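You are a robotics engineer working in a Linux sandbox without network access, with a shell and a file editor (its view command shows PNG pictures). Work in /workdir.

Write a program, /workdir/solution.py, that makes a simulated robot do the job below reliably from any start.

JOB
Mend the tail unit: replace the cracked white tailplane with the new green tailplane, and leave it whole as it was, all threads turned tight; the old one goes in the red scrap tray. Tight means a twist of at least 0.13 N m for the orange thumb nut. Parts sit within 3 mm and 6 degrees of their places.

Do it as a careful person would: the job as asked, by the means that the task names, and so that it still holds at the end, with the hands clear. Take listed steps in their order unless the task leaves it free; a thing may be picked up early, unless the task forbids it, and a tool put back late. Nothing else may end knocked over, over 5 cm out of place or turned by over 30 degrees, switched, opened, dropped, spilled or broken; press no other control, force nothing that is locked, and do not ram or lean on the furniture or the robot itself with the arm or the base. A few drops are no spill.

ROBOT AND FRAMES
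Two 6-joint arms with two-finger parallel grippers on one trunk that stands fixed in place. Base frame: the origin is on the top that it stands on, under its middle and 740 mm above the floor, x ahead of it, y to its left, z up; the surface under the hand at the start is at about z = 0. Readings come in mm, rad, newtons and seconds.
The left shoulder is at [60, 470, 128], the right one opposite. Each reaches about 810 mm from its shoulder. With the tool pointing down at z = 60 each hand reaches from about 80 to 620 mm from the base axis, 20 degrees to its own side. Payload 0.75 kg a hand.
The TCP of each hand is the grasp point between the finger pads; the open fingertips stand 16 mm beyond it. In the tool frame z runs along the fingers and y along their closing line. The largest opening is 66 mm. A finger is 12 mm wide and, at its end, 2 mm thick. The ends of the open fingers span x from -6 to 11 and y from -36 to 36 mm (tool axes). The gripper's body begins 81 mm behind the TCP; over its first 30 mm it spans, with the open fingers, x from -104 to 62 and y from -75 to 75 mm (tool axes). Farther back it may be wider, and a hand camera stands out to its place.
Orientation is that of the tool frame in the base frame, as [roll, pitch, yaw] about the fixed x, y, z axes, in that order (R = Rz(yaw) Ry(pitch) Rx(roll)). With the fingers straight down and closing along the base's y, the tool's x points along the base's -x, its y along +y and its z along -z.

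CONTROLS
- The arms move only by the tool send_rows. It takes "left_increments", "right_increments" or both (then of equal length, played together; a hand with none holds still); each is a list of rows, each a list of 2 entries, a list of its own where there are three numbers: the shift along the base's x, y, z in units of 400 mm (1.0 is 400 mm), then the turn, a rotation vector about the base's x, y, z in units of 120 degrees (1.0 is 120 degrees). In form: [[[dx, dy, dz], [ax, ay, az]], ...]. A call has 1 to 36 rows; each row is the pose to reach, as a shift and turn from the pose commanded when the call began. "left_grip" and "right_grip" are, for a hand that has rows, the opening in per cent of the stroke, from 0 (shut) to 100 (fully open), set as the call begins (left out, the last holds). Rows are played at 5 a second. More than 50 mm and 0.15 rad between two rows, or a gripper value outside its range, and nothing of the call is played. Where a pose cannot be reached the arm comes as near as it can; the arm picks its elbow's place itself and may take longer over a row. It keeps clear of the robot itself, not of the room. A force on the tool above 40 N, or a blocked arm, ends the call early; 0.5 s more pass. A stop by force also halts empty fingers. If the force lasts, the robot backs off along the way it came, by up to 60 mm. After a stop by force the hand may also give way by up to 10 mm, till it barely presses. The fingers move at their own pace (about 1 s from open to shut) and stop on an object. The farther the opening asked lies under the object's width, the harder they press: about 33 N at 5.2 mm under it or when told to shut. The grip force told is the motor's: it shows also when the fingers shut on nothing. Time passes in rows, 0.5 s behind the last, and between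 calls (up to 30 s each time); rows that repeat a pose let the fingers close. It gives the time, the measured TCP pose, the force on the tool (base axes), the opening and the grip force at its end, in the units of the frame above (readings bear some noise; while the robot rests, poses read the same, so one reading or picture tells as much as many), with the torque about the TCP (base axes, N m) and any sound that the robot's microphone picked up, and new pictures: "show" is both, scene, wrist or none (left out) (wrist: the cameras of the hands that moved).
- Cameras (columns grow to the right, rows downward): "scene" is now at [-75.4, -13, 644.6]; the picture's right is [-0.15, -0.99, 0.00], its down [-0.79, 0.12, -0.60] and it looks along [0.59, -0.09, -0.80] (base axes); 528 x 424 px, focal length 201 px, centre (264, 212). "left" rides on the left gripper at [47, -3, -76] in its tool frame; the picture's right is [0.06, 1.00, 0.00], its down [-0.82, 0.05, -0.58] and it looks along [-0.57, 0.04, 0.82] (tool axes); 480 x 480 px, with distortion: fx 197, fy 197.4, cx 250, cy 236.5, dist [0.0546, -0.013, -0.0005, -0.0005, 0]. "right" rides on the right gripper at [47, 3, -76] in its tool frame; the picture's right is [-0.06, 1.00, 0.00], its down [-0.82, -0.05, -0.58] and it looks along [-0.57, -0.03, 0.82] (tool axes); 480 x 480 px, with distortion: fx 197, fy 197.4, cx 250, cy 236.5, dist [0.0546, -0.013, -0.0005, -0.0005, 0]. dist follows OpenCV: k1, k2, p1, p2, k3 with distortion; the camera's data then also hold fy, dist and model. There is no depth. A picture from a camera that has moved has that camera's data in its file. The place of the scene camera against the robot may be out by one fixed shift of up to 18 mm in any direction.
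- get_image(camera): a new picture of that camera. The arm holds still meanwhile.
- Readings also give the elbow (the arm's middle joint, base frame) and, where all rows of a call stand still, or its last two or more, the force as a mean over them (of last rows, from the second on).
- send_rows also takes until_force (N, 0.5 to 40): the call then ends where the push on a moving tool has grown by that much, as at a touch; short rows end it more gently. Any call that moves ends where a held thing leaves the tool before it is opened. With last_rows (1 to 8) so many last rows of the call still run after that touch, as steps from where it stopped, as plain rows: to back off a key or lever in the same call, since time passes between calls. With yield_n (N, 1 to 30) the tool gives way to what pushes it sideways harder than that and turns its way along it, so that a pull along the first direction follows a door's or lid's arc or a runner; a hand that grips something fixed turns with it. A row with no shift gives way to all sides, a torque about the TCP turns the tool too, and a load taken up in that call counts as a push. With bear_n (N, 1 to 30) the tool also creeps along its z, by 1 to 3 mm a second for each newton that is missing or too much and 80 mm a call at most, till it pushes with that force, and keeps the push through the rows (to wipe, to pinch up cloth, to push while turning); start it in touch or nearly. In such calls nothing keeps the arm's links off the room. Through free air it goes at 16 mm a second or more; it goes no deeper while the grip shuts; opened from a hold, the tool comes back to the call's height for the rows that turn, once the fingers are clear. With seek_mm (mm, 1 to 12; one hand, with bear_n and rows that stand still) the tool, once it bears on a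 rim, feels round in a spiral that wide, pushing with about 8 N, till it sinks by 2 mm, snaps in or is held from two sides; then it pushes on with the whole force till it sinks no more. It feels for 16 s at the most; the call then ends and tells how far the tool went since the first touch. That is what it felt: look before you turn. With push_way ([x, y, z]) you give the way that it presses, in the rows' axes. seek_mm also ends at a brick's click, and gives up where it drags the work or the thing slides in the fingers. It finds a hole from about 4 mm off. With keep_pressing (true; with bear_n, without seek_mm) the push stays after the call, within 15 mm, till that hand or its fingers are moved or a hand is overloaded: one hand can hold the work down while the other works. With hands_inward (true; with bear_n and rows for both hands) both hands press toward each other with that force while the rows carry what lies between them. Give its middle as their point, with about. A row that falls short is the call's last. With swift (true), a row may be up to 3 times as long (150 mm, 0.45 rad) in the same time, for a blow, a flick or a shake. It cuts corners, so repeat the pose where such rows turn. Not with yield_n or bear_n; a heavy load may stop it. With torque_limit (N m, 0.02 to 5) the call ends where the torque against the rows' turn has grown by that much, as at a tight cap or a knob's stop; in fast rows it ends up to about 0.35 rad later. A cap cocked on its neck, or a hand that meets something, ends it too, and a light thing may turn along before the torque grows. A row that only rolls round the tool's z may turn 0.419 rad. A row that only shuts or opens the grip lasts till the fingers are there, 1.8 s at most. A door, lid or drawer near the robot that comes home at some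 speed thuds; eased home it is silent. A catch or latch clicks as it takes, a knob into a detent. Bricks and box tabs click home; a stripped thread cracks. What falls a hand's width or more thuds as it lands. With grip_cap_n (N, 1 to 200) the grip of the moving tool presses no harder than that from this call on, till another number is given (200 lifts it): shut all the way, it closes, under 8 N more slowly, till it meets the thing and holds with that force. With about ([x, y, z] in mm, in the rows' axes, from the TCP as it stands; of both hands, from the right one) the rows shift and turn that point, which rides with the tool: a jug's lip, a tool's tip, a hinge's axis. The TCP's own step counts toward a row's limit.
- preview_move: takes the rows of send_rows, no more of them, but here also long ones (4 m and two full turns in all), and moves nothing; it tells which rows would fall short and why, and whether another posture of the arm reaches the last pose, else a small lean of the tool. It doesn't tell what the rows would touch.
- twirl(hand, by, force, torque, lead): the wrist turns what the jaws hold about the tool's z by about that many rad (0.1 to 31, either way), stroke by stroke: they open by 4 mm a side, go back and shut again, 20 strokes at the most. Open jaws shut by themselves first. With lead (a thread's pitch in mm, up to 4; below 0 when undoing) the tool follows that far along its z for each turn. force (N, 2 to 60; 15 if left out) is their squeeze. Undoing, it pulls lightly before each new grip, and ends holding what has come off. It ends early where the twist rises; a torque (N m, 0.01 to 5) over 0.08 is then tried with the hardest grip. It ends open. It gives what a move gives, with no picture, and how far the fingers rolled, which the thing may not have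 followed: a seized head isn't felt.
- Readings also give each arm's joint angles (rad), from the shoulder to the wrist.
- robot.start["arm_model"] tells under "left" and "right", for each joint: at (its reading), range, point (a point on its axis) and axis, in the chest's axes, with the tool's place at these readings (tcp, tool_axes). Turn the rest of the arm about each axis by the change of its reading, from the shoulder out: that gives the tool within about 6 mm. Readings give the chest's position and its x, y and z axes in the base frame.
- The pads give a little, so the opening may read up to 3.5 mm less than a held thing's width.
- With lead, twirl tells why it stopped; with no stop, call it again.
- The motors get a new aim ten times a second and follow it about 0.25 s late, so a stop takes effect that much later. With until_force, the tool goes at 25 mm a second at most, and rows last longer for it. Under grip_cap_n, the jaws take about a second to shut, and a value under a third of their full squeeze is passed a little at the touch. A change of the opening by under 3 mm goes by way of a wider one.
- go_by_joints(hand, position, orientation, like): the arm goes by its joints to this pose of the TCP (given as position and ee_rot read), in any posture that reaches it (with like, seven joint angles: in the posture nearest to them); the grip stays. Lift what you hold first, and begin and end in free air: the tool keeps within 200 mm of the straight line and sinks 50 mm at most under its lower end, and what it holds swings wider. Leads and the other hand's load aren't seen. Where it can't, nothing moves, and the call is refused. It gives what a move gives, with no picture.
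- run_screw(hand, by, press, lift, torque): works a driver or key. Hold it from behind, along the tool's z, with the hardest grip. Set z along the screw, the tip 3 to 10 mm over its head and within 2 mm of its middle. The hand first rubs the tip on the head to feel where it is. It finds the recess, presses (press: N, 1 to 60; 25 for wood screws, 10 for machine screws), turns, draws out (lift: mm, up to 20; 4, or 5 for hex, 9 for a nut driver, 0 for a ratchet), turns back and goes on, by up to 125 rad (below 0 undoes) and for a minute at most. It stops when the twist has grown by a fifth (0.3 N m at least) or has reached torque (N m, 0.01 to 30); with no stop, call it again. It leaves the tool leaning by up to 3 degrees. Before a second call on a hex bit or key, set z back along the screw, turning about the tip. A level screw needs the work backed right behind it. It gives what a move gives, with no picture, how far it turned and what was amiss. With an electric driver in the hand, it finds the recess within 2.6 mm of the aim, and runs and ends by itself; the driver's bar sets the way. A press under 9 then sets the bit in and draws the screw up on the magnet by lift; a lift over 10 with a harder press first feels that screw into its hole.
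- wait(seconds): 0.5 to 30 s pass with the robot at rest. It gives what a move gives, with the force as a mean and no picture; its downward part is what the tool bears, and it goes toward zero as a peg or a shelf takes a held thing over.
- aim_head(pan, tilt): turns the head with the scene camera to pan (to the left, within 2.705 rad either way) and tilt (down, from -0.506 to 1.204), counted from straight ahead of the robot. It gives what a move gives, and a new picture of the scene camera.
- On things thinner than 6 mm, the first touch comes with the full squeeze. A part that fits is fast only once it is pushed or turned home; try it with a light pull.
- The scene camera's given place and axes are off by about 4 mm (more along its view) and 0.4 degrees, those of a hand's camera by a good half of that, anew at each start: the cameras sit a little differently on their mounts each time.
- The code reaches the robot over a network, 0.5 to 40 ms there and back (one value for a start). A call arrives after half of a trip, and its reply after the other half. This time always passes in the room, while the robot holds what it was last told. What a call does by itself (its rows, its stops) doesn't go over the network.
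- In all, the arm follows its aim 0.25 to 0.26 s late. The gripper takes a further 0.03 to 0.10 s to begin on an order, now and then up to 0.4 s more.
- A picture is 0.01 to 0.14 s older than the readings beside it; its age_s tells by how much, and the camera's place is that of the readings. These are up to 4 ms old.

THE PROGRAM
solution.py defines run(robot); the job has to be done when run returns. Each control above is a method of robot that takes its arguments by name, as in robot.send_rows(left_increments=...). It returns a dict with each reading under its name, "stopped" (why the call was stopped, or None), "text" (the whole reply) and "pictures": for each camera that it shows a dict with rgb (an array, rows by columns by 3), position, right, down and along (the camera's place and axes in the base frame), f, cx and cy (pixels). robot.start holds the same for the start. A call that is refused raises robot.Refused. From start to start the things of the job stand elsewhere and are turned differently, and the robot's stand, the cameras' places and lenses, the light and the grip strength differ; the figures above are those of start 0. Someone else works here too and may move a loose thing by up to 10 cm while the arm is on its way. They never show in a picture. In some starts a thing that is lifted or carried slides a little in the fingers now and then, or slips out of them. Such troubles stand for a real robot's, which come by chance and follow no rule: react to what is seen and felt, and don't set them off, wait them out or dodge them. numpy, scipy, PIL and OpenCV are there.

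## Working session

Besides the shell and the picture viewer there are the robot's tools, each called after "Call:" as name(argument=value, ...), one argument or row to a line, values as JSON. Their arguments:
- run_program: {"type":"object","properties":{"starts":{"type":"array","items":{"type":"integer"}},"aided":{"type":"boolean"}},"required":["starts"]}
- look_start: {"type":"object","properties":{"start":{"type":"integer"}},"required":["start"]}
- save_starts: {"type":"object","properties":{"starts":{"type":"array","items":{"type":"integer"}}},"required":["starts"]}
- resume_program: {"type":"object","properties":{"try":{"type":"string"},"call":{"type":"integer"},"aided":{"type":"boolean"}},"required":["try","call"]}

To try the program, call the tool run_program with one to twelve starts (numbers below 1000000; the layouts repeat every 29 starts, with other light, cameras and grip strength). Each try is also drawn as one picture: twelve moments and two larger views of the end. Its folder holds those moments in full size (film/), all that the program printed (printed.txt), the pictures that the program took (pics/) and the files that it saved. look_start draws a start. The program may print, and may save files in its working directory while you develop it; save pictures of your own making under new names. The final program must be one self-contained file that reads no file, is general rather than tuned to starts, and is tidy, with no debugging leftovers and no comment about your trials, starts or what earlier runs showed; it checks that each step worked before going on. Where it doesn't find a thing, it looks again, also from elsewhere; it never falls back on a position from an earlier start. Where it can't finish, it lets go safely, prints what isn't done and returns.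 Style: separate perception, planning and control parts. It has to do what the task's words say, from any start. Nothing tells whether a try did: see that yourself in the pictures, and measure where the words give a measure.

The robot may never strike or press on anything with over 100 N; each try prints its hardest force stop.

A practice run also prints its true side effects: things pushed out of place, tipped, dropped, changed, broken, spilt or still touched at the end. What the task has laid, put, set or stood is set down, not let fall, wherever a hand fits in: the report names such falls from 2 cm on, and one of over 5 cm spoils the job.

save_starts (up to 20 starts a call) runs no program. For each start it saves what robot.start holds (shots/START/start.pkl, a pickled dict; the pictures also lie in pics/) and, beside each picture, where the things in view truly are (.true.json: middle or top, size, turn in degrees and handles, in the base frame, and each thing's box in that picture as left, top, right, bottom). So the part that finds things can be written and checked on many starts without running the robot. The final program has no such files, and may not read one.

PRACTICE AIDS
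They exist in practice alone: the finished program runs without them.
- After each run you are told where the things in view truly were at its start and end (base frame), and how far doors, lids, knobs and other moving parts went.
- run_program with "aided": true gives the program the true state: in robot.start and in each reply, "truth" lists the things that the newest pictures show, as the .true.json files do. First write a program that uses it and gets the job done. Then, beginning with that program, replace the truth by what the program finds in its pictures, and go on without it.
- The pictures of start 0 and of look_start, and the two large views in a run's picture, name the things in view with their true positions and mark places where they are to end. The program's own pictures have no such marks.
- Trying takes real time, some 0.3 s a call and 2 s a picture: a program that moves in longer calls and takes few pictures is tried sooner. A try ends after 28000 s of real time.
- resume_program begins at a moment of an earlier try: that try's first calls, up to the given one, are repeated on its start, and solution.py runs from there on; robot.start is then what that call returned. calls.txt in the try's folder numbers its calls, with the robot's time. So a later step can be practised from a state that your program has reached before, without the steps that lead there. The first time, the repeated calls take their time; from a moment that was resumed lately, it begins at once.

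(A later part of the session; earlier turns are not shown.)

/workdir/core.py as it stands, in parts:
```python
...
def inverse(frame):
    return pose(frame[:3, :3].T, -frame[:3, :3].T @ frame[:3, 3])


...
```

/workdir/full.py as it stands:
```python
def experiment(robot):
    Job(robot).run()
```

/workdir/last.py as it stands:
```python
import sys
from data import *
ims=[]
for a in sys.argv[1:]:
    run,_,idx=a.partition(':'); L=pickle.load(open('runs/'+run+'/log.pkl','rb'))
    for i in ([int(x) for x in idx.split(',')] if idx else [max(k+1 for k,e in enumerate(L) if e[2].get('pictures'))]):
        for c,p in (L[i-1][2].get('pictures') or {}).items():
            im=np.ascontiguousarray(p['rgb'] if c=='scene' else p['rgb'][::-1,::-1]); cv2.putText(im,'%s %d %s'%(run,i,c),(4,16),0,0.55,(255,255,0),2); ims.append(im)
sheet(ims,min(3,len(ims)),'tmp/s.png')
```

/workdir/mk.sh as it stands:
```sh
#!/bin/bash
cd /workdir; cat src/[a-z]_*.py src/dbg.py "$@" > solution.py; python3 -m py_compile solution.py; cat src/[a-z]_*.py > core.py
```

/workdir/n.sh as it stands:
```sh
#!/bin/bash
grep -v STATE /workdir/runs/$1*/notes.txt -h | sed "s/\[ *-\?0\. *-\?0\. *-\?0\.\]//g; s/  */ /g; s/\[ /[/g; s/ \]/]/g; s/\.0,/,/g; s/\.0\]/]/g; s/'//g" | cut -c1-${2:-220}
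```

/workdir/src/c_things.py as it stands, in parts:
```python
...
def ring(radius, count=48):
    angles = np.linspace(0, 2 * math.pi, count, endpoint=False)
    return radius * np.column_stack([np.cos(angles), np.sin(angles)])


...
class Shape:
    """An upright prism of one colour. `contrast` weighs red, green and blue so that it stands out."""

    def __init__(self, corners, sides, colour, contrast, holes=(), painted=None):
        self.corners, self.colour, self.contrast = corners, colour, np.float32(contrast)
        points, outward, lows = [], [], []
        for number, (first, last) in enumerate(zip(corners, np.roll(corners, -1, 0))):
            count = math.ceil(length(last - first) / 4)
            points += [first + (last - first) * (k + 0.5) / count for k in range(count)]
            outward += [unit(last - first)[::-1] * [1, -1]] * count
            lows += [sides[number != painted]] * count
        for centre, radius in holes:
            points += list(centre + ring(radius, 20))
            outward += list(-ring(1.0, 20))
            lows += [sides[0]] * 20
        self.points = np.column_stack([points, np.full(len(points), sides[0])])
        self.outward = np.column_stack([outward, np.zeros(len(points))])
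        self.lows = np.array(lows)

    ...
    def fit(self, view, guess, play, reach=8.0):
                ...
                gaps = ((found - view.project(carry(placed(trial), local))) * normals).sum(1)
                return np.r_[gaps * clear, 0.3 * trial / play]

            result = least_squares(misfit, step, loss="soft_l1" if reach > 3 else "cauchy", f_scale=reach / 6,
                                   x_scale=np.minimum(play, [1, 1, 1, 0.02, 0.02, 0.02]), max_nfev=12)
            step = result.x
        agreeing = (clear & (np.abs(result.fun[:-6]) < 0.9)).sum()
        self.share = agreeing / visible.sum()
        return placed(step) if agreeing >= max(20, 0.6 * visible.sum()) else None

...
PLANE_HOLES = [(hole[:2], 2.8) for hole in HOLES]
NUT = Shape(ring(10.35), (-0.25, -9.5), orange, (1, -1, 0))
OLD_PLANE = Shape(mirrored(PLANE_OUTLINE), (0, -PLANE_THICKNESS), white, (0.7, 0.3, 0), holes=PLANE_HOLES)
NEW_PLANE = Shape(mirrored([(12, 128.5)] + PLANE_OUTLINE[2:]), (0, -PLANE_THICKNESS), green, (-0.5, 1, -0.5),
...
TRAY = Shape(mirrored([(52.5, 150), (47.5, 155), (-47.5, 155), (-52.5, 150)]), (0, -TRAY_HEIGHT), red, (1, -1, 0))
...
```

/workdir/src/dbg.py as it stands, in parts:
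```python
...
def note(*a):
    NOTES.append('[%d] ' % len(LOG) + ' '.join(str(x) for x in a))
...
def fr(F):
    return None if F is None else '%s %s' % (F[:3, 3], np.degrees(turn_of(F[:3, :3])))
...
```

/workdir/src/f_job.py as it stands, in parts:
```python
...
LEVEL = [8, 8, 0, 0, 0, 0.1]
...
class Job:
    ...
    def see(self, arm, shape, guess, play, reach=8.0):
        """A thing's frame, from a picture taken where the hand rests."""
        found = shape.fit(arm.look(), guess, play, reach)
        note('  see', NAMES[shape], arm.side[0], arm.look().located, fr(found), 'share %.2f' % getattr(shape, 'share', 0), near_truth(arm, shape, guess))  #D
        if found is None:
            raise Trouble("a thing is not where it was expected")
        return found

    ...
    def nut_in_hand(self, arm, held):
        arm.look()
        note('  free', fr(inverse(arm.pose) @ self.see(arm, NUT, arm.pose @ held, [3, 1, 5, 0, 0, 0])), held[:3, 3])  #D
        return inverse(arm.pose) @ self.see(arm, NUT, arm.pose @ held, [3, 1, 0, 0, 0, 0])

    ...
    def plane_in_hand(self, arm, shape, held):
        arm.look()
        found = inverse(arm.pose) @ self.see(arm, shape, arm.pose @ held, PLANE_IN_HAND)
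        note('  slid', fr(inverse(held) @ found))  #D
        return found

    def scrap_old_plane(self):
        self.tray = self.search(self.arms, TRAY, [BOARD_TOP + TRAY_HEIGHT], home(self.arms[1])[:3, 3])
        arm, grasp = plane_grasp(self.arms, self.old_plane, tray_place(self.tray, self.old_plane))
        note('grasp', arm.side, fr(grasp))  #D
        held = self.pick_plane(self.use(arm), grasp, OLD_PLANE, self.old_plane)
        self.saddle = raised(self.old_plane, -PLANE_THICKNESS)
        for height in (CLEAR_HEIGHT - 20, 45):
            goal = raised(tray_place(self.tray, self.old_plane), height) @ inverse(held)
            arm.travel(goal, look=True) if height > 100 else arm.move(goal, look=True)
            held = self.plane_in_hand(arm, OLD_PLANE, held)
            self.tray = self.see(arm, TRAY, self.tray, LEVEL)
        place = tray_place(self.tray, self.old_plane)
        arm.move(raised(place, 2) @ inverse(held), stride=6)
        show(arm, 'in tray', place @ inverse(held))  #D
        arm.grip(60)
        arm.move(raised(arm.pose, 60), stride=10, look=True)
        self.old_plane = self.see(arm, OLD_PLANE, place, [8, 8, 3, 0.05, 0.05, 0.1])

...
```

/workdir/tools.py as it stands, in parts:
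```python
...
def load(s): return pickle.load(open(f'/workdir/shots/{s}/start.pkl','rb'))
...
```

```bash
cd /workdir && ./n.sh 017_start0 200; ls runs/017_start0; cat runs/017_start0/printed.txt; tail -3 runs/017_start0/calls.txt | cut -c1-200; sed -n 22,28p src/dbg.py
```

```text
[4] left mount True board [294.03 6.26] [0. 0. 0. -0.03 -0. -0.01] [-20.11 -1.05 79.] [0. 0. -0.19]
[7] right mount True board [291.22 1.82] [0. 0. 0. 0.02 0.02 0.03] [-20.09 -0.71 79.] [0. 0. -0.08]
[9] see nut r True [-20.07 -26.56 100.] [-0. 0. -0.08] share 1.00 ([-20, -26, 93], -90, 0)
[10] see nut r True [-20.1 -26.23 100.] [-0. -0. -0.08] share 1.00 ([-20, -26, 93], -90, 0)
[14] undone r at [-20.5 -26.38 102.69] tilt [-0.01 -0.17] yaw -126.9 miss [0.4 0.15 1.31] [0.17 0.03 28.2] F [1.2, 2.8, -1.1] Mz -0.04 w 19.6 None t 25.7
[15] see nut r True [-19.98 -26.07 100.74] [-0. 0. -0.08] share 0.98 ([-20, -26, 94], -118, 0)
[17] undone r at [-19.44 -25.73 104.39] tilt [0.05 0.02] yaw -126.9 miss [-0.66 -0.5 0.35] [-0.04 0.04 28.09] F [1.1, 1.8, 0.3] Mz -0.02 w 18.8 None t 35.8
[18] see nut r True [-19.96 -26.01 101.48] [-0. 0. -0.08] share 1.00 ([-20, -26, 94], -147, 0)
[20] undone r at [-20.15 -26.46 105.38] tilt [-0.03 -0.03] yaw -126.7 miss [0.05 0.23 0.1] [0.04 -0.02 27.92] F [0.8, 1.5, 1.5] Mz -0.06 w 19.9 None t 45.8
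[21] see nut r True [-20.03 -25.97 102.22] [-0. 0. -0.08] share 1.00 ([-20, -26, 95], -175, 0)
[23] undone r at [-19.73 -26.25 107.69] tilt [0.07 0.13] yaw -126.9 miss [-0.37 0.02 -1.47] [-0.15 0.04 27.92] F [-0.4, -0.3, -0.6] Mz 0.02 w 18.8 None t 55.8
[24] see nut r True [-20.02 -25.93 102.96] [-0. 0. -0.08] share 1.00 ([-20, -26, 96], 160, 0)
[26] undone r at [-19.63 -25.53 108.4] tilt [0.14 0.31] yaw -127.0 miss [-0.48 -0.7 -1.44] [-0.34 0.06 28.44] F [-0.6, -1.4, -3.1] Mz -0.01 w 18.8 None t 65.8
[27] see nut r True [-19.89 -25.95 103.69] [-0. 0. -0.08] share 1.00 ([-20, -26, 97], 125, 0)
[31] undone r at [-20.35 -26.77 107.88] tilt [0.02 0.08] yaw -127.0 miss [0.25 0.54 -0.19] [-0.09 -0. 28.31] F [-2.2, -4, -8] Mz -0.02 w 19.9 None t 78.5
[32] see nut r True [-20.17 -26.45 104.43] [-0. 0. -0.08] share 0.96 ([-20, -26, 97], 96, 0)
[34] undone r at [-19.49 -26.26 109.67] tilt [0.11 0.09] yaw -126.8 miss [-0.62 0.03 -1.24] [-0.11 0.08 28.31] F [1.6, 2.8, 1.2] Mz -0.02 w 18.8 None t 88.6
[35] see nut r True [-20.23 -26.75 104.8] [-0. 0. -0.08] share 1.00 ([-20, -26, 98], 70, 0)
[37] undone r at [-19.59 -26.1 110.35] tilt [0.12 0.24] yaw -126.8 miss [-0.51 -0.13 -1.55] [-0.27 0.06 28.2] F [0.7, 0.4, 0.2] Mz -0.02 w 19.0 None t 98.8
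[38] see white r True [-19.98 -0.46 85.96] [-0.26 1.04 0.02] share 0.71 ([-20, 0, 82], -90, 0)
[42] bare [-35. -200.] True
[43] see nut r True [-37.24 -198.91 39.] [-0.17 -0.48 -0.34] share 0.96 ([-36, -198, 30], 166, 0)
[43] free [-0.08 0.26 3.33] [0. 179.73 -0.08] [-0.93 -0.11 5.54]
[43] see nut r True [-36.28 -199.15 36.79] [-0.17 -0.48 -0.34] share 0.73 ([-36, -198, 30], 166, 0)
[44] parked r at [-36.93 -199.56 28.23] tilt [-0.41 -0.04] yaw 0.0 miss [0.92 -0.47 0.32] [-0.01 -0.15 -0.] F [-0.6, 0.1, 8.9] Mz 0.01 w 19.0 None t 113.1
[46] see nut r True [-36.01 -199.29 23.] share 1.00 ([-35, -199, 16], 166, 0)
[46] STEP DONE 4.7 117.2
[50] see nut l True [-20.04 25.63 100.] [0. 0. -0.08] share 1.00 ([-20, 26, 93], -90, 0)
[51] see nut l True [-19.99 25.36 100.] [-0. 0. -0.08] share 1.00 ([-20, 26, 93], -90, 0)
[56] undone l at [-20.09 25.32 105.33] tilt [-0.05 0.2] yaw 101.3 miss [0.1 0.03 -1.32] [-0.18 -0.1 28.29] F [0.4, 0.6, 0.6] Mz -0.07 w 19.9 None t 140.8
[57] see nut l True [-19.82 25.08 100.74] [-0. 0. -0.08] share 0.96 ([-20, 26, 94], -118, 0)
[59] undone l at [-19.8 24.91 104.31] tilt [0.06 -0.22] yaw 101.4 miss [-0.19 0.44 0.43] [0.2 0.11 28.12] F [1.4, -2.9, 0.6] Mz -0.03 w 18.5 None t 150.9
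[60] see nut l True [-19.72 25.11 101.48] [-0. 0. -0.08] share 0.96 ([-20, 26, 94], -146, 0)
[62] undone l at [-20.19 25.9 106.68] tilt [-0.03 0.2] yaw 101.2 miss [0.21 -0.54 -1.2] [-0.19 -0.08 28.29] F [-2.1, 3.9, -0.6] Mz -0.01 w 19.9 None t 161.2
[63] see nut l True [-19.78 25.09 102.22] [-0. 0. -0.08] share 1.00 ([-20, 26, 95], -175, 0)
[65] undone l at [-19.98 26.01 107.12] tilt [-0.13 -0.01] yaw 101.0 miss [-0. -0.65 -0.9] [0.05 -0.13 28.18] F [-0.1, 0.6, 0.2] Mz -0.02 w 19.3 None t 171.1
[66] see nut l True [-20.22 26.01 102.96] [-0. 0. -0.08] share 1.00 ([-20, 27, 96], 160, 0)
[68] undone l at [-19.71 25.61 109.07] tilt [0.07 -0.03] yaw 101.3 miss [-0.28 -0.26 -2.12] [0.01 0.08 28.18] F [-0.4, 2.2, 0.8] Mz -0.03 w 18.5 None t 181.2
[69] see nut l True [-19.75 26.67 103.69] [-0. 0. -0.08] share 1.00 ([-20, 27, 97], 126, 0)
[72] undone l at [-19.4 25.81 109.24] tilt [0.1 -0.23] yaw 101.5 miss [-0.47 0.17 -1.55] [0.2 0.15 27.84] F [3, -1.9, 0.1] Mz -0.04 w 19.9 None t 192.2
[73] see nut l True [-19.32 26.49 104.43] [-0. 0. -0.08] share 1.00 ([-19, 27, 97], 97, 0)
[75] undone l at [-19.49 26.07 109.61] tilt [0.09 0.09] yaw 101.1 miss [-0.19 -0.18 -1.18] [-0.11 0.06 28.18] F [-0.9, 0.5, -0.1] Mz -0.01 w 19.0 None t 202.3
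[76] see nut l True [-19.55 26.73 104.8] [0. 0. -0.08] share 1.00 ([-19, 27, 98], 71, 0)
[78] undone l at [-19.22 26.01 110.87] tilt [0.14 -0.18] yaw 101.4 miss [-0.54 0.06 -2.07] [0.15 0.18 27.95] F [0.9, -0.5, 0.5] Mz -0.03 w 19.0 None t 212.4
[79] see white l True [-19.21 0.67 85.89] [0.01 2.87 0.05] share 0.80 ([-19, 1, 83], -90, 0)
[81] bare [-35. 200.] True
[82] see nut l True [-35.7 199.6 41.2] [0.1 -0.2 0.41] share 0.98 ([-35, 200, 33], -60, 0)
[82] free [-0.13 0.05 3.83] [0. 179.79 -0.16] [-0.8 0.19 6.06]
[82] see nut l True [-34.75 199.7 38.96] [0.1 -0.2 0.41] share 0.71 ([-35, 200, 33], -60, 0)
[83] parked l at [-35.83 198.86 29.62] tilt [-0.1 -0.28] yaw -0.2 miss [-0.23 1.02 -0.56] [0.18 0.11 0.23] F [0.5, -1.2, 2] Mz -0.01 w 19.0 None t 225.5
[85] see nut l True [-34.76 199.04 23.] share 1.00 ([-34, 199, 16], -61, 0)
[85] STEP DONE 228.3 121.6
[88] search tray r True [70. -237.5 39.] [-0. -0. -180.] 0.98 [76.35 -235.56 39.] [0. -0. 179.99]
[88] grasp right [0. -16. 5.5] [-119.66 119.66 15.04]
[89] see white r True [-19.06 0.81 85.89] [0.01 2.87 0.02] share 0.98 ([-19, 1, 83], -90, 0)
[90] see white r True [-19.01 0.26 86.57] [0.01 2.87 -0.] share 0.89 ([-19, 1, 83], -90, 0)
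[93] see white r True [-19.41 0.5 86.62] [0.07 0.02 0.07] share 0.89 ([-19, 1, 83], -90, 0)
[93] slid [-0.66 0.2 0.2] [-0.01 -2.86 0.19]
[94] see white r True [-20.22 0.37 117.99] [0.04 0.35 0.41] share 0.88 ([-20, 1, 114], -90, 0)
[94] slid [0.02 0.24 -0.02] [-0.11 0.33 0.01]
[96] see white r True [77.05 -236.62 174.28] [0.32 -0.16 0.12] share 0.79 ([77, -237, 171], -90, 1)
[96] slid [0. 0.03 -0.03] [0.01 0.11 -0.]
[96] see tray r True None share 0.71 ([75, -235, 24], -90, 0)
[96] Traceback (most recent call last):
 File "solution.py", line 1150, in run
 experiment(Spy(robot))
 ~~~~~~~~~~^^^^^^^^^^^^
 File "solution.py", line 1172, in experiment
 Job(robot).run()
 ~~~~~~~~~~~~~~^^
 File "solution.py", line 1117, in run
 step()
 ~~~~^^
 File "solution.py", line 1086, in scrap_old_plane
 self.tray = self.see(arm, TRAY, self.tray, LEVEL)
 ~~~~~~~~^^^^^^^^^^^^^^^^^^^^^^^^^^^^^
 File "solution.py", line 889, in see
 raise Trouble("a thing is not where it was expected")
<run_path>.Trouble: a thing is not where it was expected

calls.txt
film
film.png
log.pkl
notes.txt
pics
printed.txt
snaps.pkl
solution.py
Traceback (most recent call last):
  File "solution.py", line 1150, in run
    experiment(Spy(robot))
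    ~~~~~~~~~~^^^^^^^^^^^^
  File "solution.py", line 1172, in experiment
    Job(robot).run()
    ~~~~~~~~~~~~~~^^
  File "solution.py", line 1117, in run
    step()
    ~~~~^^
  File "solution.py", line 1086, in scrap_old_plane
    self.tray = self.see(arm, TRAY, self.tray, LEVEL)
                ~~~~~~~~^^^^^^^^^^^^^^^^^^^^^^^^^^^^^
  File "solution.py", line 889, in see
    raise Trouble("a thing is not where it was expected")
<run_path>.Trouble: a thing is not where it was expected

93 249.6 s send_rows
94 251.2 s send_rows
95 254.5 s send_rows
def show(arm, tag, goal=None):
    p = arm.pose
    m = arm.miss(goal) if goal is not None else np.zeros(6)
    note(tag, arm.side[0], 'at', p[:3, 3], 'tilt', np.degrees(p[:2, 2]), 'yaw %.1f' % math.degrees(yaw_of(p)), 'miss', m[:3], np.degrees(m[3:]), 'F', arm.reply[arm.side + '_force'], 'Mz', arm.reply[arm.side + '_wrist_torque'][2], 'w', arm.opening, arm.reply['stopped'], 't', arm.reply['clock'])
def extra(r):
    return ' | '.join(l for l in r['text'].split('\n') if not any(l.startswith(k) for k in ('left_', 'right_', 'chest', 'head', 'clock', 'truth')))
def run(robot):
```

View /workdir/start0/pics/000_scene.png

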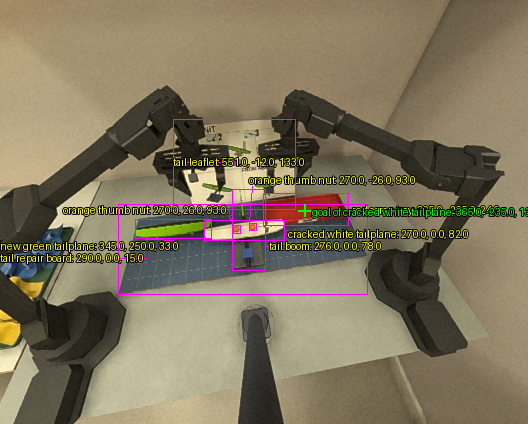

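```bash
cd /workdir && python3 - <<'E'
import re
p='src/c_things.py'; s=open(p).read()
s=s.replace("NUT = Shape(ring(10.35), (-0.25, -9.5), orange, (1, -1, 0))","NUT = Shape(ring(10.5), (0, -10), orange, (1, -1, 0))")
s=s.replace("def __init__(self, corners, sides, colour, contrast, holes=(), painted=None):\n        self.corners, self.colour, self.contrast = corners, colour, np.float32(contrast)",
"def __init__(self, corners, sides, colour, contrast, holes=(), painted=None, quorum=0.6):\n        self.corners, self.colour, self.contrast, self.quorum = corners, colour, np.float32(contrast), quorum")
s=s.replace("max(20, 0.6 * visible.sum())","max(20, self.quorum * visible.sum())")
s=s.replace("white, (0.7, 0.3, 0), holes=PLANE_HOLES)","white, (0.7, 0.3, 0), holes=PLANE_HOLES,\n                  quorum=0.35)")
open(p,'w').write(s)
p='src/f_job.py'; s=open(p).read()
s=s.replace("""        note('  free', fr(inverse(arm.pose) @ self.see(arm, NUT, arm.pose @ held, [3, 1, 5, 0, 0, 0])), held[:3, 3])  #D
        return inverse(arm.pose) @ self.see(arm, NUT, arm.pose @ held, [3, 1, 0, 0, 0, 0])""",
"""        found = inverse(arm.pose) @ self.see(arm, NUT, arm.pose @ held, [3, 1, 3, 0, 0, 0])
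        note('  in hand', found[:3, 3], held[:3, 3])  #D
        return found""")
s=s.replace("""            held = self.plane_in_hand(arm, OLD_PLANE, held)
            self.tray = self.see(arm, TRAY, self.tray, LEVEL)
""","""            held = self.plane_in_hand(arm, OLD_PLANE, held)
        self.tray = self.see(arm, TRAY, self.tray, LEVEL)
""")
open(p,'w').write(s)
E
./mk.sh full.py; ls start0/pics; python3 - <<'E'
import cv2,glob
ims=[cv2.imread(f'/workdir/start0/pics/000_{c}.png') for c in ('left','right')]
print([i.shape for i in ims])
import json
print(json.dumps(json.load(open('/workdir/shots/0/pics/000_scene.true.json')))[:3000])
E
```

```text
000_left.json
000_left.png
000_right.json
000_right.png
000_scene.json
000_scene.png
[(480, 480, 3), (480, 480, 3)]
{"time_s": 0.0, "things": [{"name": "new green tailplane", "centre": [345.0, 250.0, 33.0], "size": [260.0, 52.0, 7.0], "yaw": -90.0, "tilt": 0, "foot_top_z": [29.0, 36.0], "box": [135, 219, 211, 238]}, {"name": "orange thumb nut", "centre": [270.0, 26.0, 93.0], "size": [21.0, 21.0, 14.0], "yaw": -90.0, "tilt": 0, "foot_top_z": [86.0, 100.0], "box": [233, 225, 240, 233]}, {"name": "orange thumb nut", "centre": [270.0, -26.0, 93.0], "size": [21.0, 21.0, 14.0], "yaw": -90.0, "tilt": 0, "foot_top_z": [86.0, 100.0], "box": [249, 223, 256, 230]}, {"name": "cracked white tailplane", "centre": [270.0, 0.0, 82.0], "size": [260.0, 52.0, 7.0], "yaw": -90.0, "tilt": 0, "foot_top_z": [79.0, 86.0], "box": [204, 220, 284, 240]}, {"name": "tail scrap", "top": [365.0, -235.0, 13.0], "size": [304.0, 99.0], "yaw": -90.0}, {"name": "red scrap tray", "centre": [365.0, -235.0, 24.0], "size": [310.0, 105.0, 30.0], "yaw": -90.0, "tilt": 0, "foot_top_z": [9.0, 39.0], "box": [263, 193, 348, 225]}, {"name": "tail boom", "centre": [276.0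, 0.0, 78.0], "size": [100.0, 243.0, 138.0], "yaw": -90.0, "tilt": 0, "foot_top_z": [9.0, 147.0], "box": [232, 189, 265, 270]}, {"name": "tail repair board", "centre": [290.0, 0.0, 15.0], "size": [800.0, 280.0, 29.0], "yaw": -90.0, "tilt": 0, "foot_top_z": [0.0, 29.0], "box": [118, 204, 367, 294]}, {"name": "tail leaflet", "centre": [551.0, -12.0, 133.0], "size": [420.0, 193.0, 265.0], "yaw": -88.0, "tilt": 0, "foot_top_z": [0.0, 265.0], "box": [173, 119, 295, 209]}]}
```

Call:
run_program(
  starts=[0,3,4,9,13,28],
  aided=true,
)

```text
start 0: the program ran to its end; ended at 617 s after 276 calls; force stops 0; side effects: none; picture: runs/018_start0/film.png
truly, at the start (base frame, mm): new green tailplane middle [345.0, 250.0, 33.0], turned -90.0 degrees; orange thumb nut middle [270.0, 26.0, 93.0], turned -90.0 degrees; orange thumb nut middle [270.0, -26.0, 93.0], turned -90.0 degrees; cracked white tailplane middle [270.0, 0.0, 82.0], turned -90.0 degrees; tail scrap top [365.0, -235.0, 13.0], turned -90.0 degrees; red scrap tray middle [365.0, -235.0, 24.0], turned -90.0 degrees; tail boom middle [276.0, 0.0, 78.0], turned -90.0 degrees; tail repair board middle [290.0, 0.0, 15.0], turned -90.0 degrees; tail leaflet middle [551.0, -12.0, 133.0], turned -88.0 degrees
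truly, at the end (base frame, mm): new green tailplane middle [273.0, 0.0, 82.0], turned -91.0 degrees; orange thumb nut middle [273.0, 25.0, 93.0], turned -92.0 degrees; orange thumb nut middle [272.0, -27.0, 93.0], turned 133.0 degrees; cracked white tailplane middle [366.0, -234.0, 17.0], turned -90.0 degrees; tail scrap top [366.0, -235.0, 13.0], turned -90.0 degrees; red scrap tray middle [366.0, -235.0, 24.0], turned -90.0 degrees; tail boom middle [279.0, -1.0, 78.0], turned -91.0 degrees; tail repair board middle [290.0, 0.0, 15.0], turned -90.0 degrees; tail leaflet middle [551.0, -12.0, 133.0], turned -88.0 degrees

start 3: the program ran to its end; ended at 291 s after 117 calls; force stops 0; side effects: tail new is still touched; tail new does not stay where it was left; picture: runs/018_start3/film.png
truly, at the start (base frame, mm): new green tailplane middle [395.0, 200.0, 33.0], turned -90.0 degrees; orange thumb nut middle [320.0, -24.0, 93.0], turned -90.0 degrees; orange thumb nut middle [320.0, -76.0, 93.0], turned -90.0 degrees; cracked white tailplane middle [320.0, -50.0, 82.0], turned -90.0 degrees; tail scrap top [415.0, -285.0, 13.0], turned -90.0 degrees; tail boom middle [326.0, -50.0, 78.0], turned -90.0 degrees; tail repair board middle [340.0, -50.0, 15.0], turned -90.0 degrees; tail leaflet middle [598.0, -34.0, 133.0], turned -92.0 degrees; red scrap tray middle [415.0, -285.0, 24.0], turned -90.0 degrees
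truly, at the end (base frame, mm): new green tailplane middle [267.0, -77.0, 138.0], turned -91.0 degrees; orange thumb nut middle [305.0, -309.0, 16.0], turned 156.0 degrees; orange thumb nut middle [305.0, -249.0, 16.0], turned -154.0 degrees; cracked white tailplane middle [415.0, -283.0, 17.0], turned -91.0 degrees; tail scrap top [413.0, -285.0, 13.0], turned -91.0 degrees; tail boom middle [328.0, -52.0, 78.0], turned -90.0 degrees; tail repair board middle [340.0, -50.0, 15.0], turned -90.0 degrees; red scrap tray middle [413.0, -285.0, 24.0], turned -91.0 degrees; tail leaflet middle [598.0, -34.0, 133.0], turned -92.0 degrees
EXC <run_path>.Trouble: a thing is not where it was expected

start 4: the program ran to its end; ended at 301 s after 117 calls; force stops 0; side effects: tail new is still touched; tail new does not stay where it was left; picture: runs/018_start4/film.png
truly, at the start (base frame, mm): new green tailplane middle [395.0, 300.0, 33.0], turned -90.0 degrees; orange thumb nut middle [320.0, 76.0, 93.0], turned -90.0 degrees; orange thumb nut middle [320.0, 24.0, 93.0], turned -90.0 degrees; cracked white tailplane middle [320.0, 50.0, 82.0], turned -90.0 degrees; tail scrap top [415.0, -185.0, 13.0], turned -90.0 degrees; tail boom middle [326.0, 50.0, 78.0], turned -90.0 degrees; red scrap tray middle [415.0, -185.0, 24.0], turned -90.0 degrees; tail repair board middle [340.0, 50.0, 15.0], turned -90.0 degrees; tail leaflet middle [599.0, 86.0, 133.0], turned -90.0 degrees
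truly, at the end (base frame, mm): new green tailplane middle [267.0, 23.0, 136.0], turned -90.0 degrees; orange thumb nut middle [306.0, 311.0, 16.0], turned -75.0 degrees; orange thumb nut middle [306.0, 251.0, 16.0], turned -74.0 degrees; cracked white tailplane middle [415.0, -181.0, 17.0], turned -90.0 degrees; tail scrap top [415.0, -185.0, 13.0], turned -90.0 degrees; tail boom middle [328.0, 52.0, 78.0], turned -89.0 degrees; tail repair board middle [340.0, 50.0, 15.0], turned -90.0 degrees; red scrap tray middle [415.0, -185.0, 24.0], turned -90.0 degrees; tail leaflet middle [599.0, 86.0, 133.0], turned -90.0 degrees
EXC <run_path>.Trouble: a thing is not where it was expected

start 9: the program ran to its end; ended at 301 s after 113 calls; force stops 0; side effects: none; picture: runs/018_start9/film.png
truly, at the start (base frame, mm): new green tailplane middle [295.0, 250.0, 33.0], turned -90.0 degrees; orange thumb nut middle [220.0, 26.0, 93.0], turned -90.0 degrees; orange thumb nut middle [220.0, -26.0, 93.0], turned -90.0 degrees; cracked white tailplane middle [220.0, 0.0, 82.0], turned -90.0 degrees; tail scrap top [315.0, -235.0, 13.0], turned -90.0 degrees; tail leaflet middle [510.0, 32.0, 133.0], turned -91.0 degrees; red scrap tray middle [315.0, -235.0, 24.0], turned -90.0 degrees; tail boom middle [226.0, 0.0, 78.0], turned -90.0 degrees; tail repair board middle [240.0, 0.0, 15.0], turned -90.0 degrees
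truly, at the end (base frame, mm): new green tailplane middle [295.0, 250.0, 33.0], turned -90.0 degrees; orange thumb nut middle [205.0, 200.0, 16.0], turned -68.0 degrees; orange thumb nut middle [204.0, -199.0, 16.0], turned 161.0 degrees; cracked white tailplane middle [315.0, -232.0, 17.0], turned -90.0 degrees; tail scrap top [316.0, -235.0, 13.0], turned -90.0 degrees; red scrap tray middle [316.0, -235.0, 24.0], turned -90.0 degrees; tail boom middle [227.0, 0.0, 78.0], turned -90.0 degrees; tail repair board middle [240.0, 0.0, 15.0], turned -90.0 degrees; tail leaflet middle [510.0, 32.0, 133.0], turned -91.0 degrees
EXC <run_path>.Trouble: a thing is nowhere in sight

start 13: the program ran to its end; ended at 295 s after 116 calls; force stops 0; side effects: tail new is still touched; tail new does not stay where it was left; picture: runs/018_start13/film.png
truly, at the start (base frame, mm): new green tailplane middle [345.0, 300.0, 33.0], turned -90.0 degrees; orange thumb nut middle [270.0, 76.0, 93.0], turned -90.0 degrees; orange thumb nut middle [270.0, 24.0, 93.0], turned -90.0 degrees; cracked white tailplane middle [270.0, 50.0, 82.0], turned -90.0 degrees; tail scrap top [365.0, -185.0, 13.0], turned -90.0 degrees; red scrap tray middle [365.0, -185.0, 24.0], turned -90.0 degrees; tail boom middle [276.0, 50.0, 78.0], turned -90.0 degrees; tail repair board middle [290.0, 50.0, 15.0], turned -90.0 degrees; tail leaflet middle [553.0, 39.0, 133.0], turned -87.0 degrees
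truly, at the end (base frame, mm): new green tailplane middle [225.0, 31.0, 137.0], turned -90.0 degrees; orange thumb nut middle [256.0, 310.0, 16.0], turned -69.0 degrees; orange thumb nut middle [255.0, 249.0, 16.0], turned -66.0 degrees; cracked white tailplane middle [366.0, -183.0, 17.0], turned -89.0 degrees; tail scrap top [366.0, -185.0, 13.0], turned -90.0 degrees; tail boom middle [278.0, 52.0, 78.0], turned -90.0 degrees; tail repair board middle [290.0, 50.0, 15.0], turned -90.0 degrees; red scrap tray middle [366.0, -185.0, 24.0], turned -90.0 degrees; tail leaflet middle [553.0, 39.0, 133.0], turned -87.0 degrees
EXC <run_path>.Trouble: a thing is not where it was expected

start 28: the program ran to its end; ended at 293 s after 114 calls; force stops 0; side effects: tail new is still touched; tail new does not stay where it was left; picture: runs/018_start28/film.png
truly, at the start (base frame, mm): new green tailplane middle [395.0, 250.0, 33.0], turned -90.0 degrees; orange thumb nut middle [320.0, 26.0, 93.0], turned -90.0 degrees; orange thumb nut middle [320.0, -26.0, 93.0], turned -90.0 degrees; cracked white tailplane middle [320.0, 0.0, 82.0], turned -90.0 degrees; tail scrap top [415.0, -235.0, 13.0], turned -90.0 degrees; tail boom middle [326.0, 0.0, 78.0], turned -90.0 degrees; red scrap tray middle [415.0, -235.0, 24.0], turned -90.0 degrees; tail repair board middle [340.0, 0.0, 15.0], turned -90.0 degrees; tail leaflet middle [601.0, -90.0, 133.0], turned -89.0 degrees
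truly, at the end (base frame, mm): new green tailplane middle [278.0, -23.0, 137.0], turned -89.0 degrees; orange thumb nut middle [305.0, 200.0, 16.0], turned -60.0 degrees; orange thumb nut middle [305.0, -200.0, 16.0], turned 176.0 degrees; cracked white tailplane middle [415.0, -234.0, 17.0], turned -90.0 degrees; tail scrap top [415.0, -235.0, 13.0], turned -90.0 degrees; tail boom middle [329.0, -1.0, 78.0], turned -90.0 degrees; tail repair board middle [340.0, 0.0, 15.0], turned -90.0 degrees; red scrap tray middle [415.0, -235.0, 24.0], turned -90.0 degrees; tail leaflet middle [601.0, -90.0, 133.0], turned -89.0 degrees
EXC <run_path>.Trouble: a thing is not where it was expected
```

```bash
cd /workdir && ./n.sh 018_start0 200 | awk '/search tray/{f=1} f'
```

```text
[87] search tray r True [70. -237.5 39.] [-0. -0. -180.] 0.96 [76.39 -235.52 39.] [0. -0. 179.98]
[87] grasp right [0. -16. 5.5] [-119.66 119.66 15.04]
[88] see white r True [-18.58 -0.47 85.91] [0.01 2.42 -0.71] share 0.95 ([-19, 0, 83], -91, 0)
[89] see white r True [-18.58 -0.94 86.52] [0.01 2.42 -0.72] share 0.91 ([-19, 0, 83], -91, 0)
[95] see white r True [-18.54 -0.67 86.91] [-0.02 0.99 -0.7] share 0.89 ([-19, 0, 83], -91, 0)
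[95] slid [0.06 0.02 0.34] [-0.06 -1.37 0.13]
[96] see white r True [-19.27 -0.69 119.01] [0.03 0.42 -0.39] share 0.89 ([-19, 0, 115], -90, 0)
[96] slid [-0.1 0.14 -0.01] [-0.04 -0.56 -0.]
[98] see white r True [77.41 -235.54 174.33] [0.25 -0.19 0.03] share 0.78 ([78, -236, 171], -90, 1)
[98] slid [-0.06 0.05 -0.08] [0.01 0.19 0.01]
[99] see white r True [77.74 -237.71 64.85] [0.03 -0.02 -0.5] share 0.97 ([78, -237, 61], -91, 0)
[99] slid [0.01 -0.12 0.14] [0.05 -0.09 -0.]
[99] see tray r True [74.66 -233.71 38.2] [-0. 0. -179.89] share 0.83 ([75, -235, 24], -90, 0)
[100] in tray r at [76.08 -250.31 30.35] tilt [-1.58 14.] yaw 89.8 miss [-1.02 1.21 -5.44] [-0.04 0.31 0.22] F [-2.8, -3.7, 17.5] Mz -0.12 w 51.0 None t 260.0
[102] see white r True [75.47 -235.17 20.61] [-0.11 0.34 -0.13] share 0.99 ([76, -234, 17], -90, 0)
[102] STEP DONE 231.5 264.2
[105] search green l True [55. 250. 36.] 0.90 [55.17 249.23 36.] [-0. 0. 0.01]
[105] grasp left [0. 16. 5.5] [119.66 119.66 -15.04]
[106] see green l True [54.76 249.49 36.] [-0. 0. 0.04] share 1.00 ([55, 250, 33], -90, 0)
[107] see green l True [54.71 249.6 36.] [-0. -0. 0.04] share 1.00 ([55, 250, 33], -90, 0)
[109] see green l True [55.06 249.33 35.74] [-0.09 0.36 -0.12] share 1.00 ([55, 250, 32], -90, 0)
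[109] slid [0.27 -0.44 -0.28] [-0.24 0.38 -0.25]
[110] see green l True [54.96 249.3 66.26] [-0.08 0.57 -0.33] share 1.00 ([55, 250, 63], -90, 0)
[110] slid [0.02 -0.02 -0.01] [-0.02 0.13 0.01]
[113] see boom l True [-19.73 -0.08 78.95] [0.02 2.42 -0.12] share 0.91 ([-12, 0, 78], -91, 0)
[113] see green l True [-72.8 -27.88 138.75] [3.24 2.7 -1.42] share 1.00 ([-72, -27, 136], -91, 4)
[113] slid [0.07 -0.31 -3.55] [3.99 -0.72 0.16]
[115] see green l True [-17.68 -0.21 105.91] [0.49 2.38 -0.05] share 1.00 ([-18, 1, 103], -90, 2)
[115] slid [-0.01 0.07 0.06] [0.06 0.24 0.]
[121] hover l at [-19.68 18.69 113.7] tilt [-2.42 -17.03] yaw -90.3 miss [0.28 -0.61 0.3] [-0.75 -0.45 0.27] F [-0.8, -0.6, -0.6] Mz -0.02 w 51.0 None t 303.2
[122] probe l at [-18.98 17.79 107.1] tilt [-1.78 -17.8] yaw -90.2 miss [-0.42 0.29 6.9] [0.05 0.16 0.08] F [2.4, -4.2, 1.5] Mz 0.01 w 51.0 None t 305.2
[123] see green l True [-18.73 -0.11 86.44] [-0.02 1.76 -0.07] share 0.91 ([-19, 1, 83], -90, 2)
[123] slid [-0.04 0.17 0.06] [-0.07 -0.43 -0.01]
[125] see green l True [-18.61 -0.29 85.78] [-0.06 0.34 -0.19] share 0.92 ([-18, 1, 83], -90, 0)
[125] STEP DONE 311.3 270.6
[129] see nut r True [-34.35 -199.24 23.] share 1.00 ([-34, -199, 16], 167, 0)
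[130] see nut r True [-34.61 -199.24 23.] share 1.00 ([-34, -199, 16], 167, 0)
[134] see nut r True [-34.36 -199.41 22.97] [-0.04 -0.08 -0.04] share 1.00 ([-34, -199, 16], 167, 0)
[134] in hand [-0.43 -0.01 3.63] [-0.43 0.26 3.96]
[137] see boom r True [-19.16 -27.03 86.] [0. 0. -0.19] share 0.93 ([-12, 0, 78], -91, 0)
[138] see nut r True [-18.2 -25.84 113.09] [0.14 0.01 -0.02] share 0.98 ([-18, -25, 107], 162, 0)
[138] in hand [-1.54 0.01 4.02] [-0.43 -0.01 3.63]
[143] hover r at [-20.85 -26.86 117.71] tilt [0.04 -0.19] yaw 0.2 miss [0.14 -0.18 -0.19] [0.15 -0.06 -0.04] F [-1.5, -2.2, -1] Mz 0.0 w 18.5 None t 340.8
[144] probe r at [-20.65 -27.06 112.41] tilt [0.1 -0.02] yaw 0.2 miss [-0.06 0.02 5.11] [-0.02 -0.01 -0.04] F [0.8, 3.3, 1.4] Mz 0.01 w 18.5 None t 342.8
[145] see nut r True [-19.42 -27.12 104.54] [-0.07 -0.01 0.01] share 1.00 ([-19, -27, 98], 162, 0)
[145] in hand [-1.38 0.05 3.64] [-1.54 0.01 4.02]
[146] see nut r True [-19.21 -26.91 104.8] share 1.00 ([-19, -27, 98], 161, 0)
[151] screwed r at [-19.06 -26.55 107.38] tilt [0.03 -0.05] yaw -98.8 miss F [1.4, 2.1, 9.1] Mz 0.02 w 18.5 None t 356.7
[152] see nut r True [-19.17 -26.91 104.06] share 1.00 ([-19, -26, 97], -168, 0)
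[156] screwed r at [-19.26 -26.86 107.72] tilt [-0.03 -0.01] yaw -99.2 miss F [0.9, 1.9, 8.3] Mz 0.05 w 19.6 None t 369.5
[157] see nut r True [-19.1 -26.76 103.32] share 1.00 ([-19, -26, 96], -139, 0)
[160] screwed r at [-19.2 -26.26 107.22] tilt [0.06 0.14] yaw -99.2 miss F [0.2, -0.6, 4.7] Mz 0.03 w 18.5 None t 380.7
[161] see nut r True [-19.05 -26.71 102.58] share 1.00 ([-19, -26, 96], -118, 0)
[164] screwed r at [-18.98 -27.13 106.19] tilt [-0.06 -0.13] yaw -98.8 miss F [-0.5, -2, 6.5] Mz 0.03 w 19.6 None t 392.6
[165] see nut r True [-19.01 -26.58 101.84] share 1.00 ([-19, -26, 95], -88, 0)
[169] screwed r at [-19.43 -27.24 105.44] tilt [-0.12 -0.11] yaw -99.1 miss F [-0.2, -0.4, 10.5] Mz 0.02 w 19.6 None t 404.2
[170] see nut r True [-18.96 -26.5 101.11] share 1.00 ([-19, -26, 94], -61, 0)
[173] screwed r at [-19.6 -26.88 104.27] tilt [-0.19 -0.19] yaw -93.0 miss F [-0.6, -0.8, 7.3] Mz 0.03 w 18.5 None t 416.3
[174] see nut r True [-18.84 -26.44 100.38] share 1.00 ([-19, -26, 93], -26, 0)
[178] step -2.80 0.01 6 [-19.34 -26.45 104.67] 19.3
[179] step -2.60 -0.01 9 [-19.34 -26.45 104.57] 19.3
[180] step -2.40 0.01 5 [-19.34 -26.45 104.57] 19.3
[181] step -2.20 0.03 6 [-19.34 -26.45 104.47] 19.3
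[182] step -2.00 0.06 7 [-19.34 -26.45 104.47] 19.3
[183] step -1.80 0.04 9 [-19.34 -26.45 104.37] 19.3
[184] step -1.60 0.07 5 [-19.34 -26.45 104.37] 19.3
[185] step -1.40 0.01 7 [-18.44 -26.85 104.37] 18.8
[186] step -1.20 0.05 5 [-18.64 -26.85 104.27] 18.5
[187] step -1.00 0.07 4 [-18.74 -26.95 104.27] 18.5
[188] step -0.80 0.04 8 [-18.74 -26.95 104.17] 18.5
[189] step -0.60 0.03 6 [-18.94 -26.95 104.07] 18.5
[190] step -0.40 -0.02 7 [-18.94 -26.85 104.17] 18.5
[191] step -0.20 0.01 13 [-19.04 -26.75 104.17] 18.5
[192] step 0.00 0.07 12 [-19.14 -26.75 104.07] 18.5
[193] step 0.20 0.08 12 [-19.24 -26.65 103.97] 18.5
[194] step 0.40 0.1 23 [-19.34 -26.55 103.97] 18.5
[195] step 0.45 0.12 14 [-19.24 -26.55 103.87] 18.5
[196] step 0.50 0.18 14 [-19.24 -26.45 103.77] 18.5
[197] step 0.55 0.2 19 [-19.24 -26.45 103.77] 18.5
[198] step 0.60 0.19 15 [-19.24 -26.45 103.67] 18.5
[199] step 0.65 0.2 22 [-19.44 -26.35 103.57] 18.5
[200] step 0.70 0.21 23 [-19.44 -26.35 103.57] 18.5
[201] step 0.75 0.26 21 [-19.44 -26.35 103.57] 18.5
[203] see green r True [-17.99 0.58 86.] [0. -0. -0.18] share 0.79 ([-18, 1, 82], -90, 0)
[203] STEP DONE 317.3 463.9
[207] see nut l True [-35.32 200.2 23.] share 1.00 ([-35, 201, 16], -61, 0)
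[208] see nut l True [-35.57 200.2 23.] share 1.00 ([-35, 201, 16], -61, 0)
[211] see nut l True [-34.55 200.38 22.32] [0.04 -0.02 0.13] share 0.98 ([-35, 201, 16], -65, 0)
[211] in hand [-0.84 0.09 5.29] [0.02 0.4 4.28]
[214] see boom l True [-18.72 25.46 86.] [0. -0. -0.18] share 0.85 ([-12, 1, 78], -91, 0)
[215] see nut l True [-18.49 25.31 113.99] [-0.19 0.03 -0.04] share 0.95 ([-19, 26, 108], -65, 0)
[215] in hand [-1.02 0.21 5.63] [-0.84 0.09 5.29]
[215] hover l at [-19.51 25.13 119.63] tilt [-0.01 -0.23] yaw -0.1 miss [-0.23 0.13 -0.5] [0.19 -0.03 0.04] F [3.4, -7.7, 1] Mz 0.03 w 18.5 None t 486.2
[216] probe l at [-19.21 25.73 113.63] tilt [0.28 -0.63] yaw -0.1 miss [-0.53 -0.47 5.5] [0.59 0.25 0.03] F [1.3, -3.4, 1.6] Mz 0.0 w 18.5 None t 488.5
[217] see nut l True [-17.89 25.88 104.02] [0.01 -0.09 0.11] share 0.98 ([-18, 27, 98], -65, 0)
[217] in hand [-0.88 0.18 5.29] [-1.02 0.21 5.63]
[218] see nut l True [-18.3 25.6 104.8] share 1.00 ([-18, 27, 98], -65, 0)
[222] screwed l at [-17.59 25.24 108.21] tilt [0.13 -0.22] yaw 128.7 miss F [-0.6, 3.4, 1.8] Mz 0.05 w 18.5 None t 500.9
[223] see nut l True [-18.23 25.59 104.06] share 1.00 ([-18, 27, 97], -31, 0)
[228] screwed l at [-17.85 25.17 107.08] tilt [0.18 -0.17] yaw 129.1 miss F [1.3, -1.2, 9] Mz 0.04 w 19.9 None t 513.6
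[229] see nut l True [-17.97 25.5 103.32] share 1.00 ([-18, 26, 96], -2, 0)
[232] screwed l at [-18.11 26.09 106.03] tilt [0.01 0.18] yaw 129.2 miss F [0.1, 0.1, 5.7] Mz 0.07 w 18.5 None t 525.3
[233] see nut l True [-17.88 25.41 102.58] share 1.00 ([-18, 26, 96], 21, 0)
[236] screwed l at [-18.05 25.34 106.3] tilt [-0.03 0.1] yaw 129.1 miss F [0.5, -2.2, 9] Mz 0.04 w 19.3 None t 537.0
[237] see nut l True [-17.82 25.23 101.84] share 1.00 ([-17, 26, 95], 51, 0)
[241] screwed l at [-17.79 25.36 104.97] tilt [0.06 -0.08] yaw 129.2 miss F [-0.2, -1.1, 8.8] Mz 0.03 w 19.6 None t 549.2
[242] see nut l True [-17.78 25.14 101.11] share 1.00 ([-17, 26, 94], 79, 0)
[245] screwed l at [-17.28 24.92 105.88] tilt [0.16 -0.45] yaw 135.2 miss F [0.9, -3.9, 8.5] Mz 0.05 w 18.5 None t 560.6
[246] see nut l True [-17.6 25.02 100.38] share 1.00 ([-17, 26, 93], 113, 0)
[249] step -2.80 0.02 5 [-17.85 24.02 105.81] 18.8
[250] step -2.60 0.05 5 [-18.15 23.92 105.71] 18.8
[251] step -2.40 0.02 3 [-18.35 24.02 105.41] 18.5
[252] step -2.20 0.03 4 [-18.65 24.12 105.31] 18.5
[253] step -2.00 0.07 9 [-18.85 24.22 105.21] 18.5
[254] step -1.80 -0.01 3 [-18.85 24.42 105.51] 18.5
[255] step -1.60 0.02 7 [-18.95 24.62 105.41] 18.5
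[256] step -1.40 0.0 1 [-18.95 24.92 105.31] 18.5
[257] step -1.20 0.08 6 [-18.85 25.02 105.11] 18.5
[258] step -1.00 0.03 8 [-18.75 25.32 105.01] 18.5
[259] step -0.80 0.03 3 [-18.55 25.52 104.91] 18.5
[260] step -0.60 0.04 6 [-18.55 25.72 104.91] 18.5
[261] step -0.40 0.05 7 [-18.25 25.92 104.81] 18.5
[262] step -0.20 0.01 3 [-18.05 26.02 104.81] 18.5
[263] step 0.00 0.0 2 [-17.75 25.92 104.61] 18.5
[264] step 0.20 0.06 10 [-17.45 25.92 104.61] 18.5
[265] step 0.40 0.09 15 [-17.05 25.82 104.41] 18.5
[266] step 0.45 0.06 12 [-17.05 25.82 104.31] 18.5
[267] step 0.50 0.1 11 [-16.95 25.82 104.31] 18.5
[268] step 0.55 0.11 16 [-16.95 25.72 104.31] 18.5
[269] step 0.60 0.13 14 [-16.85 25.72 104.21] 18.5
[270] step 0.65 0.12 18 [-16.85 25.72 104.21] 18.5
[271] step 0.70 0.21 17 [-16.75 25.72 104.21] 18.5
[272] step 0.75 0.23 18 [-16.75 25.72 104.11] 18.5
[273] step 0.80 0.21 20 [-16.65 25.72 104.11] 18.5
[275] see green l True [-17.64 -0.94 86.] [0. -0. -0.88] share 0.68 ([-17, 0, 82], -91, 0)
[275] STEP DONE 609.8 468.7
```

```bash
cd /workdir && for s in 3 4 9 13 28; do echo == $s; ./n.sh 018_start$s/ 200 2>/dev/null | head -0;  grep -v "File\|^ *[\^~]\|^    [a-z]" runs/018_start$s/notes.txt | sed "s/  */ /g" | tail -12 | cut -c1-200; done; python3 last.py 018_start3 018_start4 018_start9 018_start13 018_start28
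```

```text
== 3
[110] grasp left [ 0. 16. 5.5] [109.47 109.47 -30.89]
[111] see green l True [ 54.73 249.52 36. ] [-0. 0. 0.09] share 1.00 ([55.0, 250.0, 33.0], -90.0, 0)
[112] see green l True [ 54.75 249.53 36. ] [-0. 0. 0.02] share 1.00 ([55.0, 250.0, 33.0], -90.0, 0)
[114] see green l True [ 55.27 249.11 35.75] [0.03 0.83 0.1 ] share 0.99 ([55.0, 250.0, 33.0], -90.0, 0)
[114] slid [ 0.53 -0.78 0.32] [-0.2 0.83 0.03]
[115] see green l True [ 55.96 248.97 67.36] [-0.04 0.18 -0.15] share 0.99 ([56.0, 250.0, 64.0], -90.0, 0)
[115] slid [-0.04 0.11 0.08] [-0.12 -0.6 -0.02]
[118] see boom l False None share 0.00 ([-12.0, -2.0, 78.0], -90.0, 0)
[118] Traceback (most recent call last):
 Job(robot).run()
<run_path>.Trouble: a thing is not where it was expected

== 4
[110] grasp left [ 0. 16. 5.5] [119.66 119.66 -15.04]
[111] see green l True [ 54.78 249.06 36. ] [0. 0. 0.14] share 0.89 ([55.0, 250.0, 33.0], -90.0, 0)
[112] see green l True [ 54.8 249.39 36. ] [0. 0. 0.07] share 0.97 ([55.0, 250.0, 33.0], -90.0, 0)
[114] see green l True [ 54.74 249.29 35.79] [-0.04 1.14 0.14] share 0.99 ([55.0, 250.0, 32.0], -90.0, 0)
[114] slid [-0.38 -0.74 -0.24] [-0.21 1.17 -0.24]
[115] see green l True [ 53.98 249.21 66.46] [-0.2 0.98 -0.31] share 0.99 ([54.0, 250.0, 63.0], -90.0, 0)
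[115] slid [ 0.02 0.02 -0.08] [-0.1 -0.12 -0.02]
[118] see boom l True None share 0.27 ([-12.0, 2.0, 78.0], -89.0, 0)
[118] Traceback (most recent call last):
 Job(robot).run()
<run_path>.Trouble: a thing is not where it was expected

== 9
[106] search green l True None 0.75 None
[107] search green l True None 0.75 None
[108] search green l True None 0.75 None
[110] search green r True None 0.75 None
[111] search green r True None 0.75 None
[112] search green r True None 0.75 None
[113] search green r True None 0.75 None
[114] search green r True None 0.75 None
[114] Traceback (most recent call last):
 Job(robot).run()
<run_path>.Trouble: a thing is nowhere in sight

== 13
[107] grasp left [ 0. 16. 5.5] [119.66 119.66 -15.04]
[108] see green l True [ 54.77 249.56 36. ] [0. 0. 0.05] share 1.00 ([55.0, 250.0, 33.0], -90.0, 0)
[109] see green l True [ 54.75 249.53 36. ] [-0. 0. 0.04] share 1.00 ([55.0, 250.0, 33.0], -90.0, 0)
[113] see green l True [ 55.33 249.9 35.69] [-0.05 0.84 0.27] share 1.00 ([55.0, 251.0, 33.0], -90.0, 0)
[113] slid [ 0.7 0.4 -0.39] [0. 0.84 0.21]
[114] see green l True [ 55.76 250.8 65.12] [0.29 0.89 0.28] share 1.00 ([56.0, 251.0, 62.0], -90.0, 0)
[114] slid [ 0. -0.02 -0.01] [-0.03 -0.1 0. ]
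[117] see boom l True None share 0.54 ([-12.0, 2.0, 78.0], -90.0, 0)
[117] Traceback (most recent call last):
 Job(robot).run()
<run_path>.Trouble: a thing is not where it was expected

== 28
[107] grasp left [ 0. 16. 5.5] [119.66 119.66 -15.04]
[108] see green l True [ 54.82 249.28 36. ] [0. 0. 0.07] share 0.96 ([55.0, 250.0, 33.0], -90.0, 0)
[109] see green l True [ 54.76 249.54 36. ] [0. 0. 0.04] share 1.00 ([55.0, 250.0, 33.0], -90.0, 0)
[111] see green l True [ 54.01 249.53 35.71] [-0.04 1.06 0.46] share 1.00 ([54.0, 250.0, 33.0], -90.0, 0)
[111] slid [-0.3 0.65 -0.47] [0.13 0.93 0.64]
[112] see green l True [ 54.75 250.42 64.44] [0.16 1.28 0.67] share 1.00 ([55.0, 251.0, 61.0], -89.0, 0)
[112] slid [ 0. -0.02 -0. ] [-0.04 -0.14 0. ]
[115] see boom l True None share 0.00 ([-11.0, -1.0, 78.0], -90.0, 0)
[115] Traceback (most recent call last):
 Job(robot).run()
<run_path>.Trouble: a thing is not where it was expected
```

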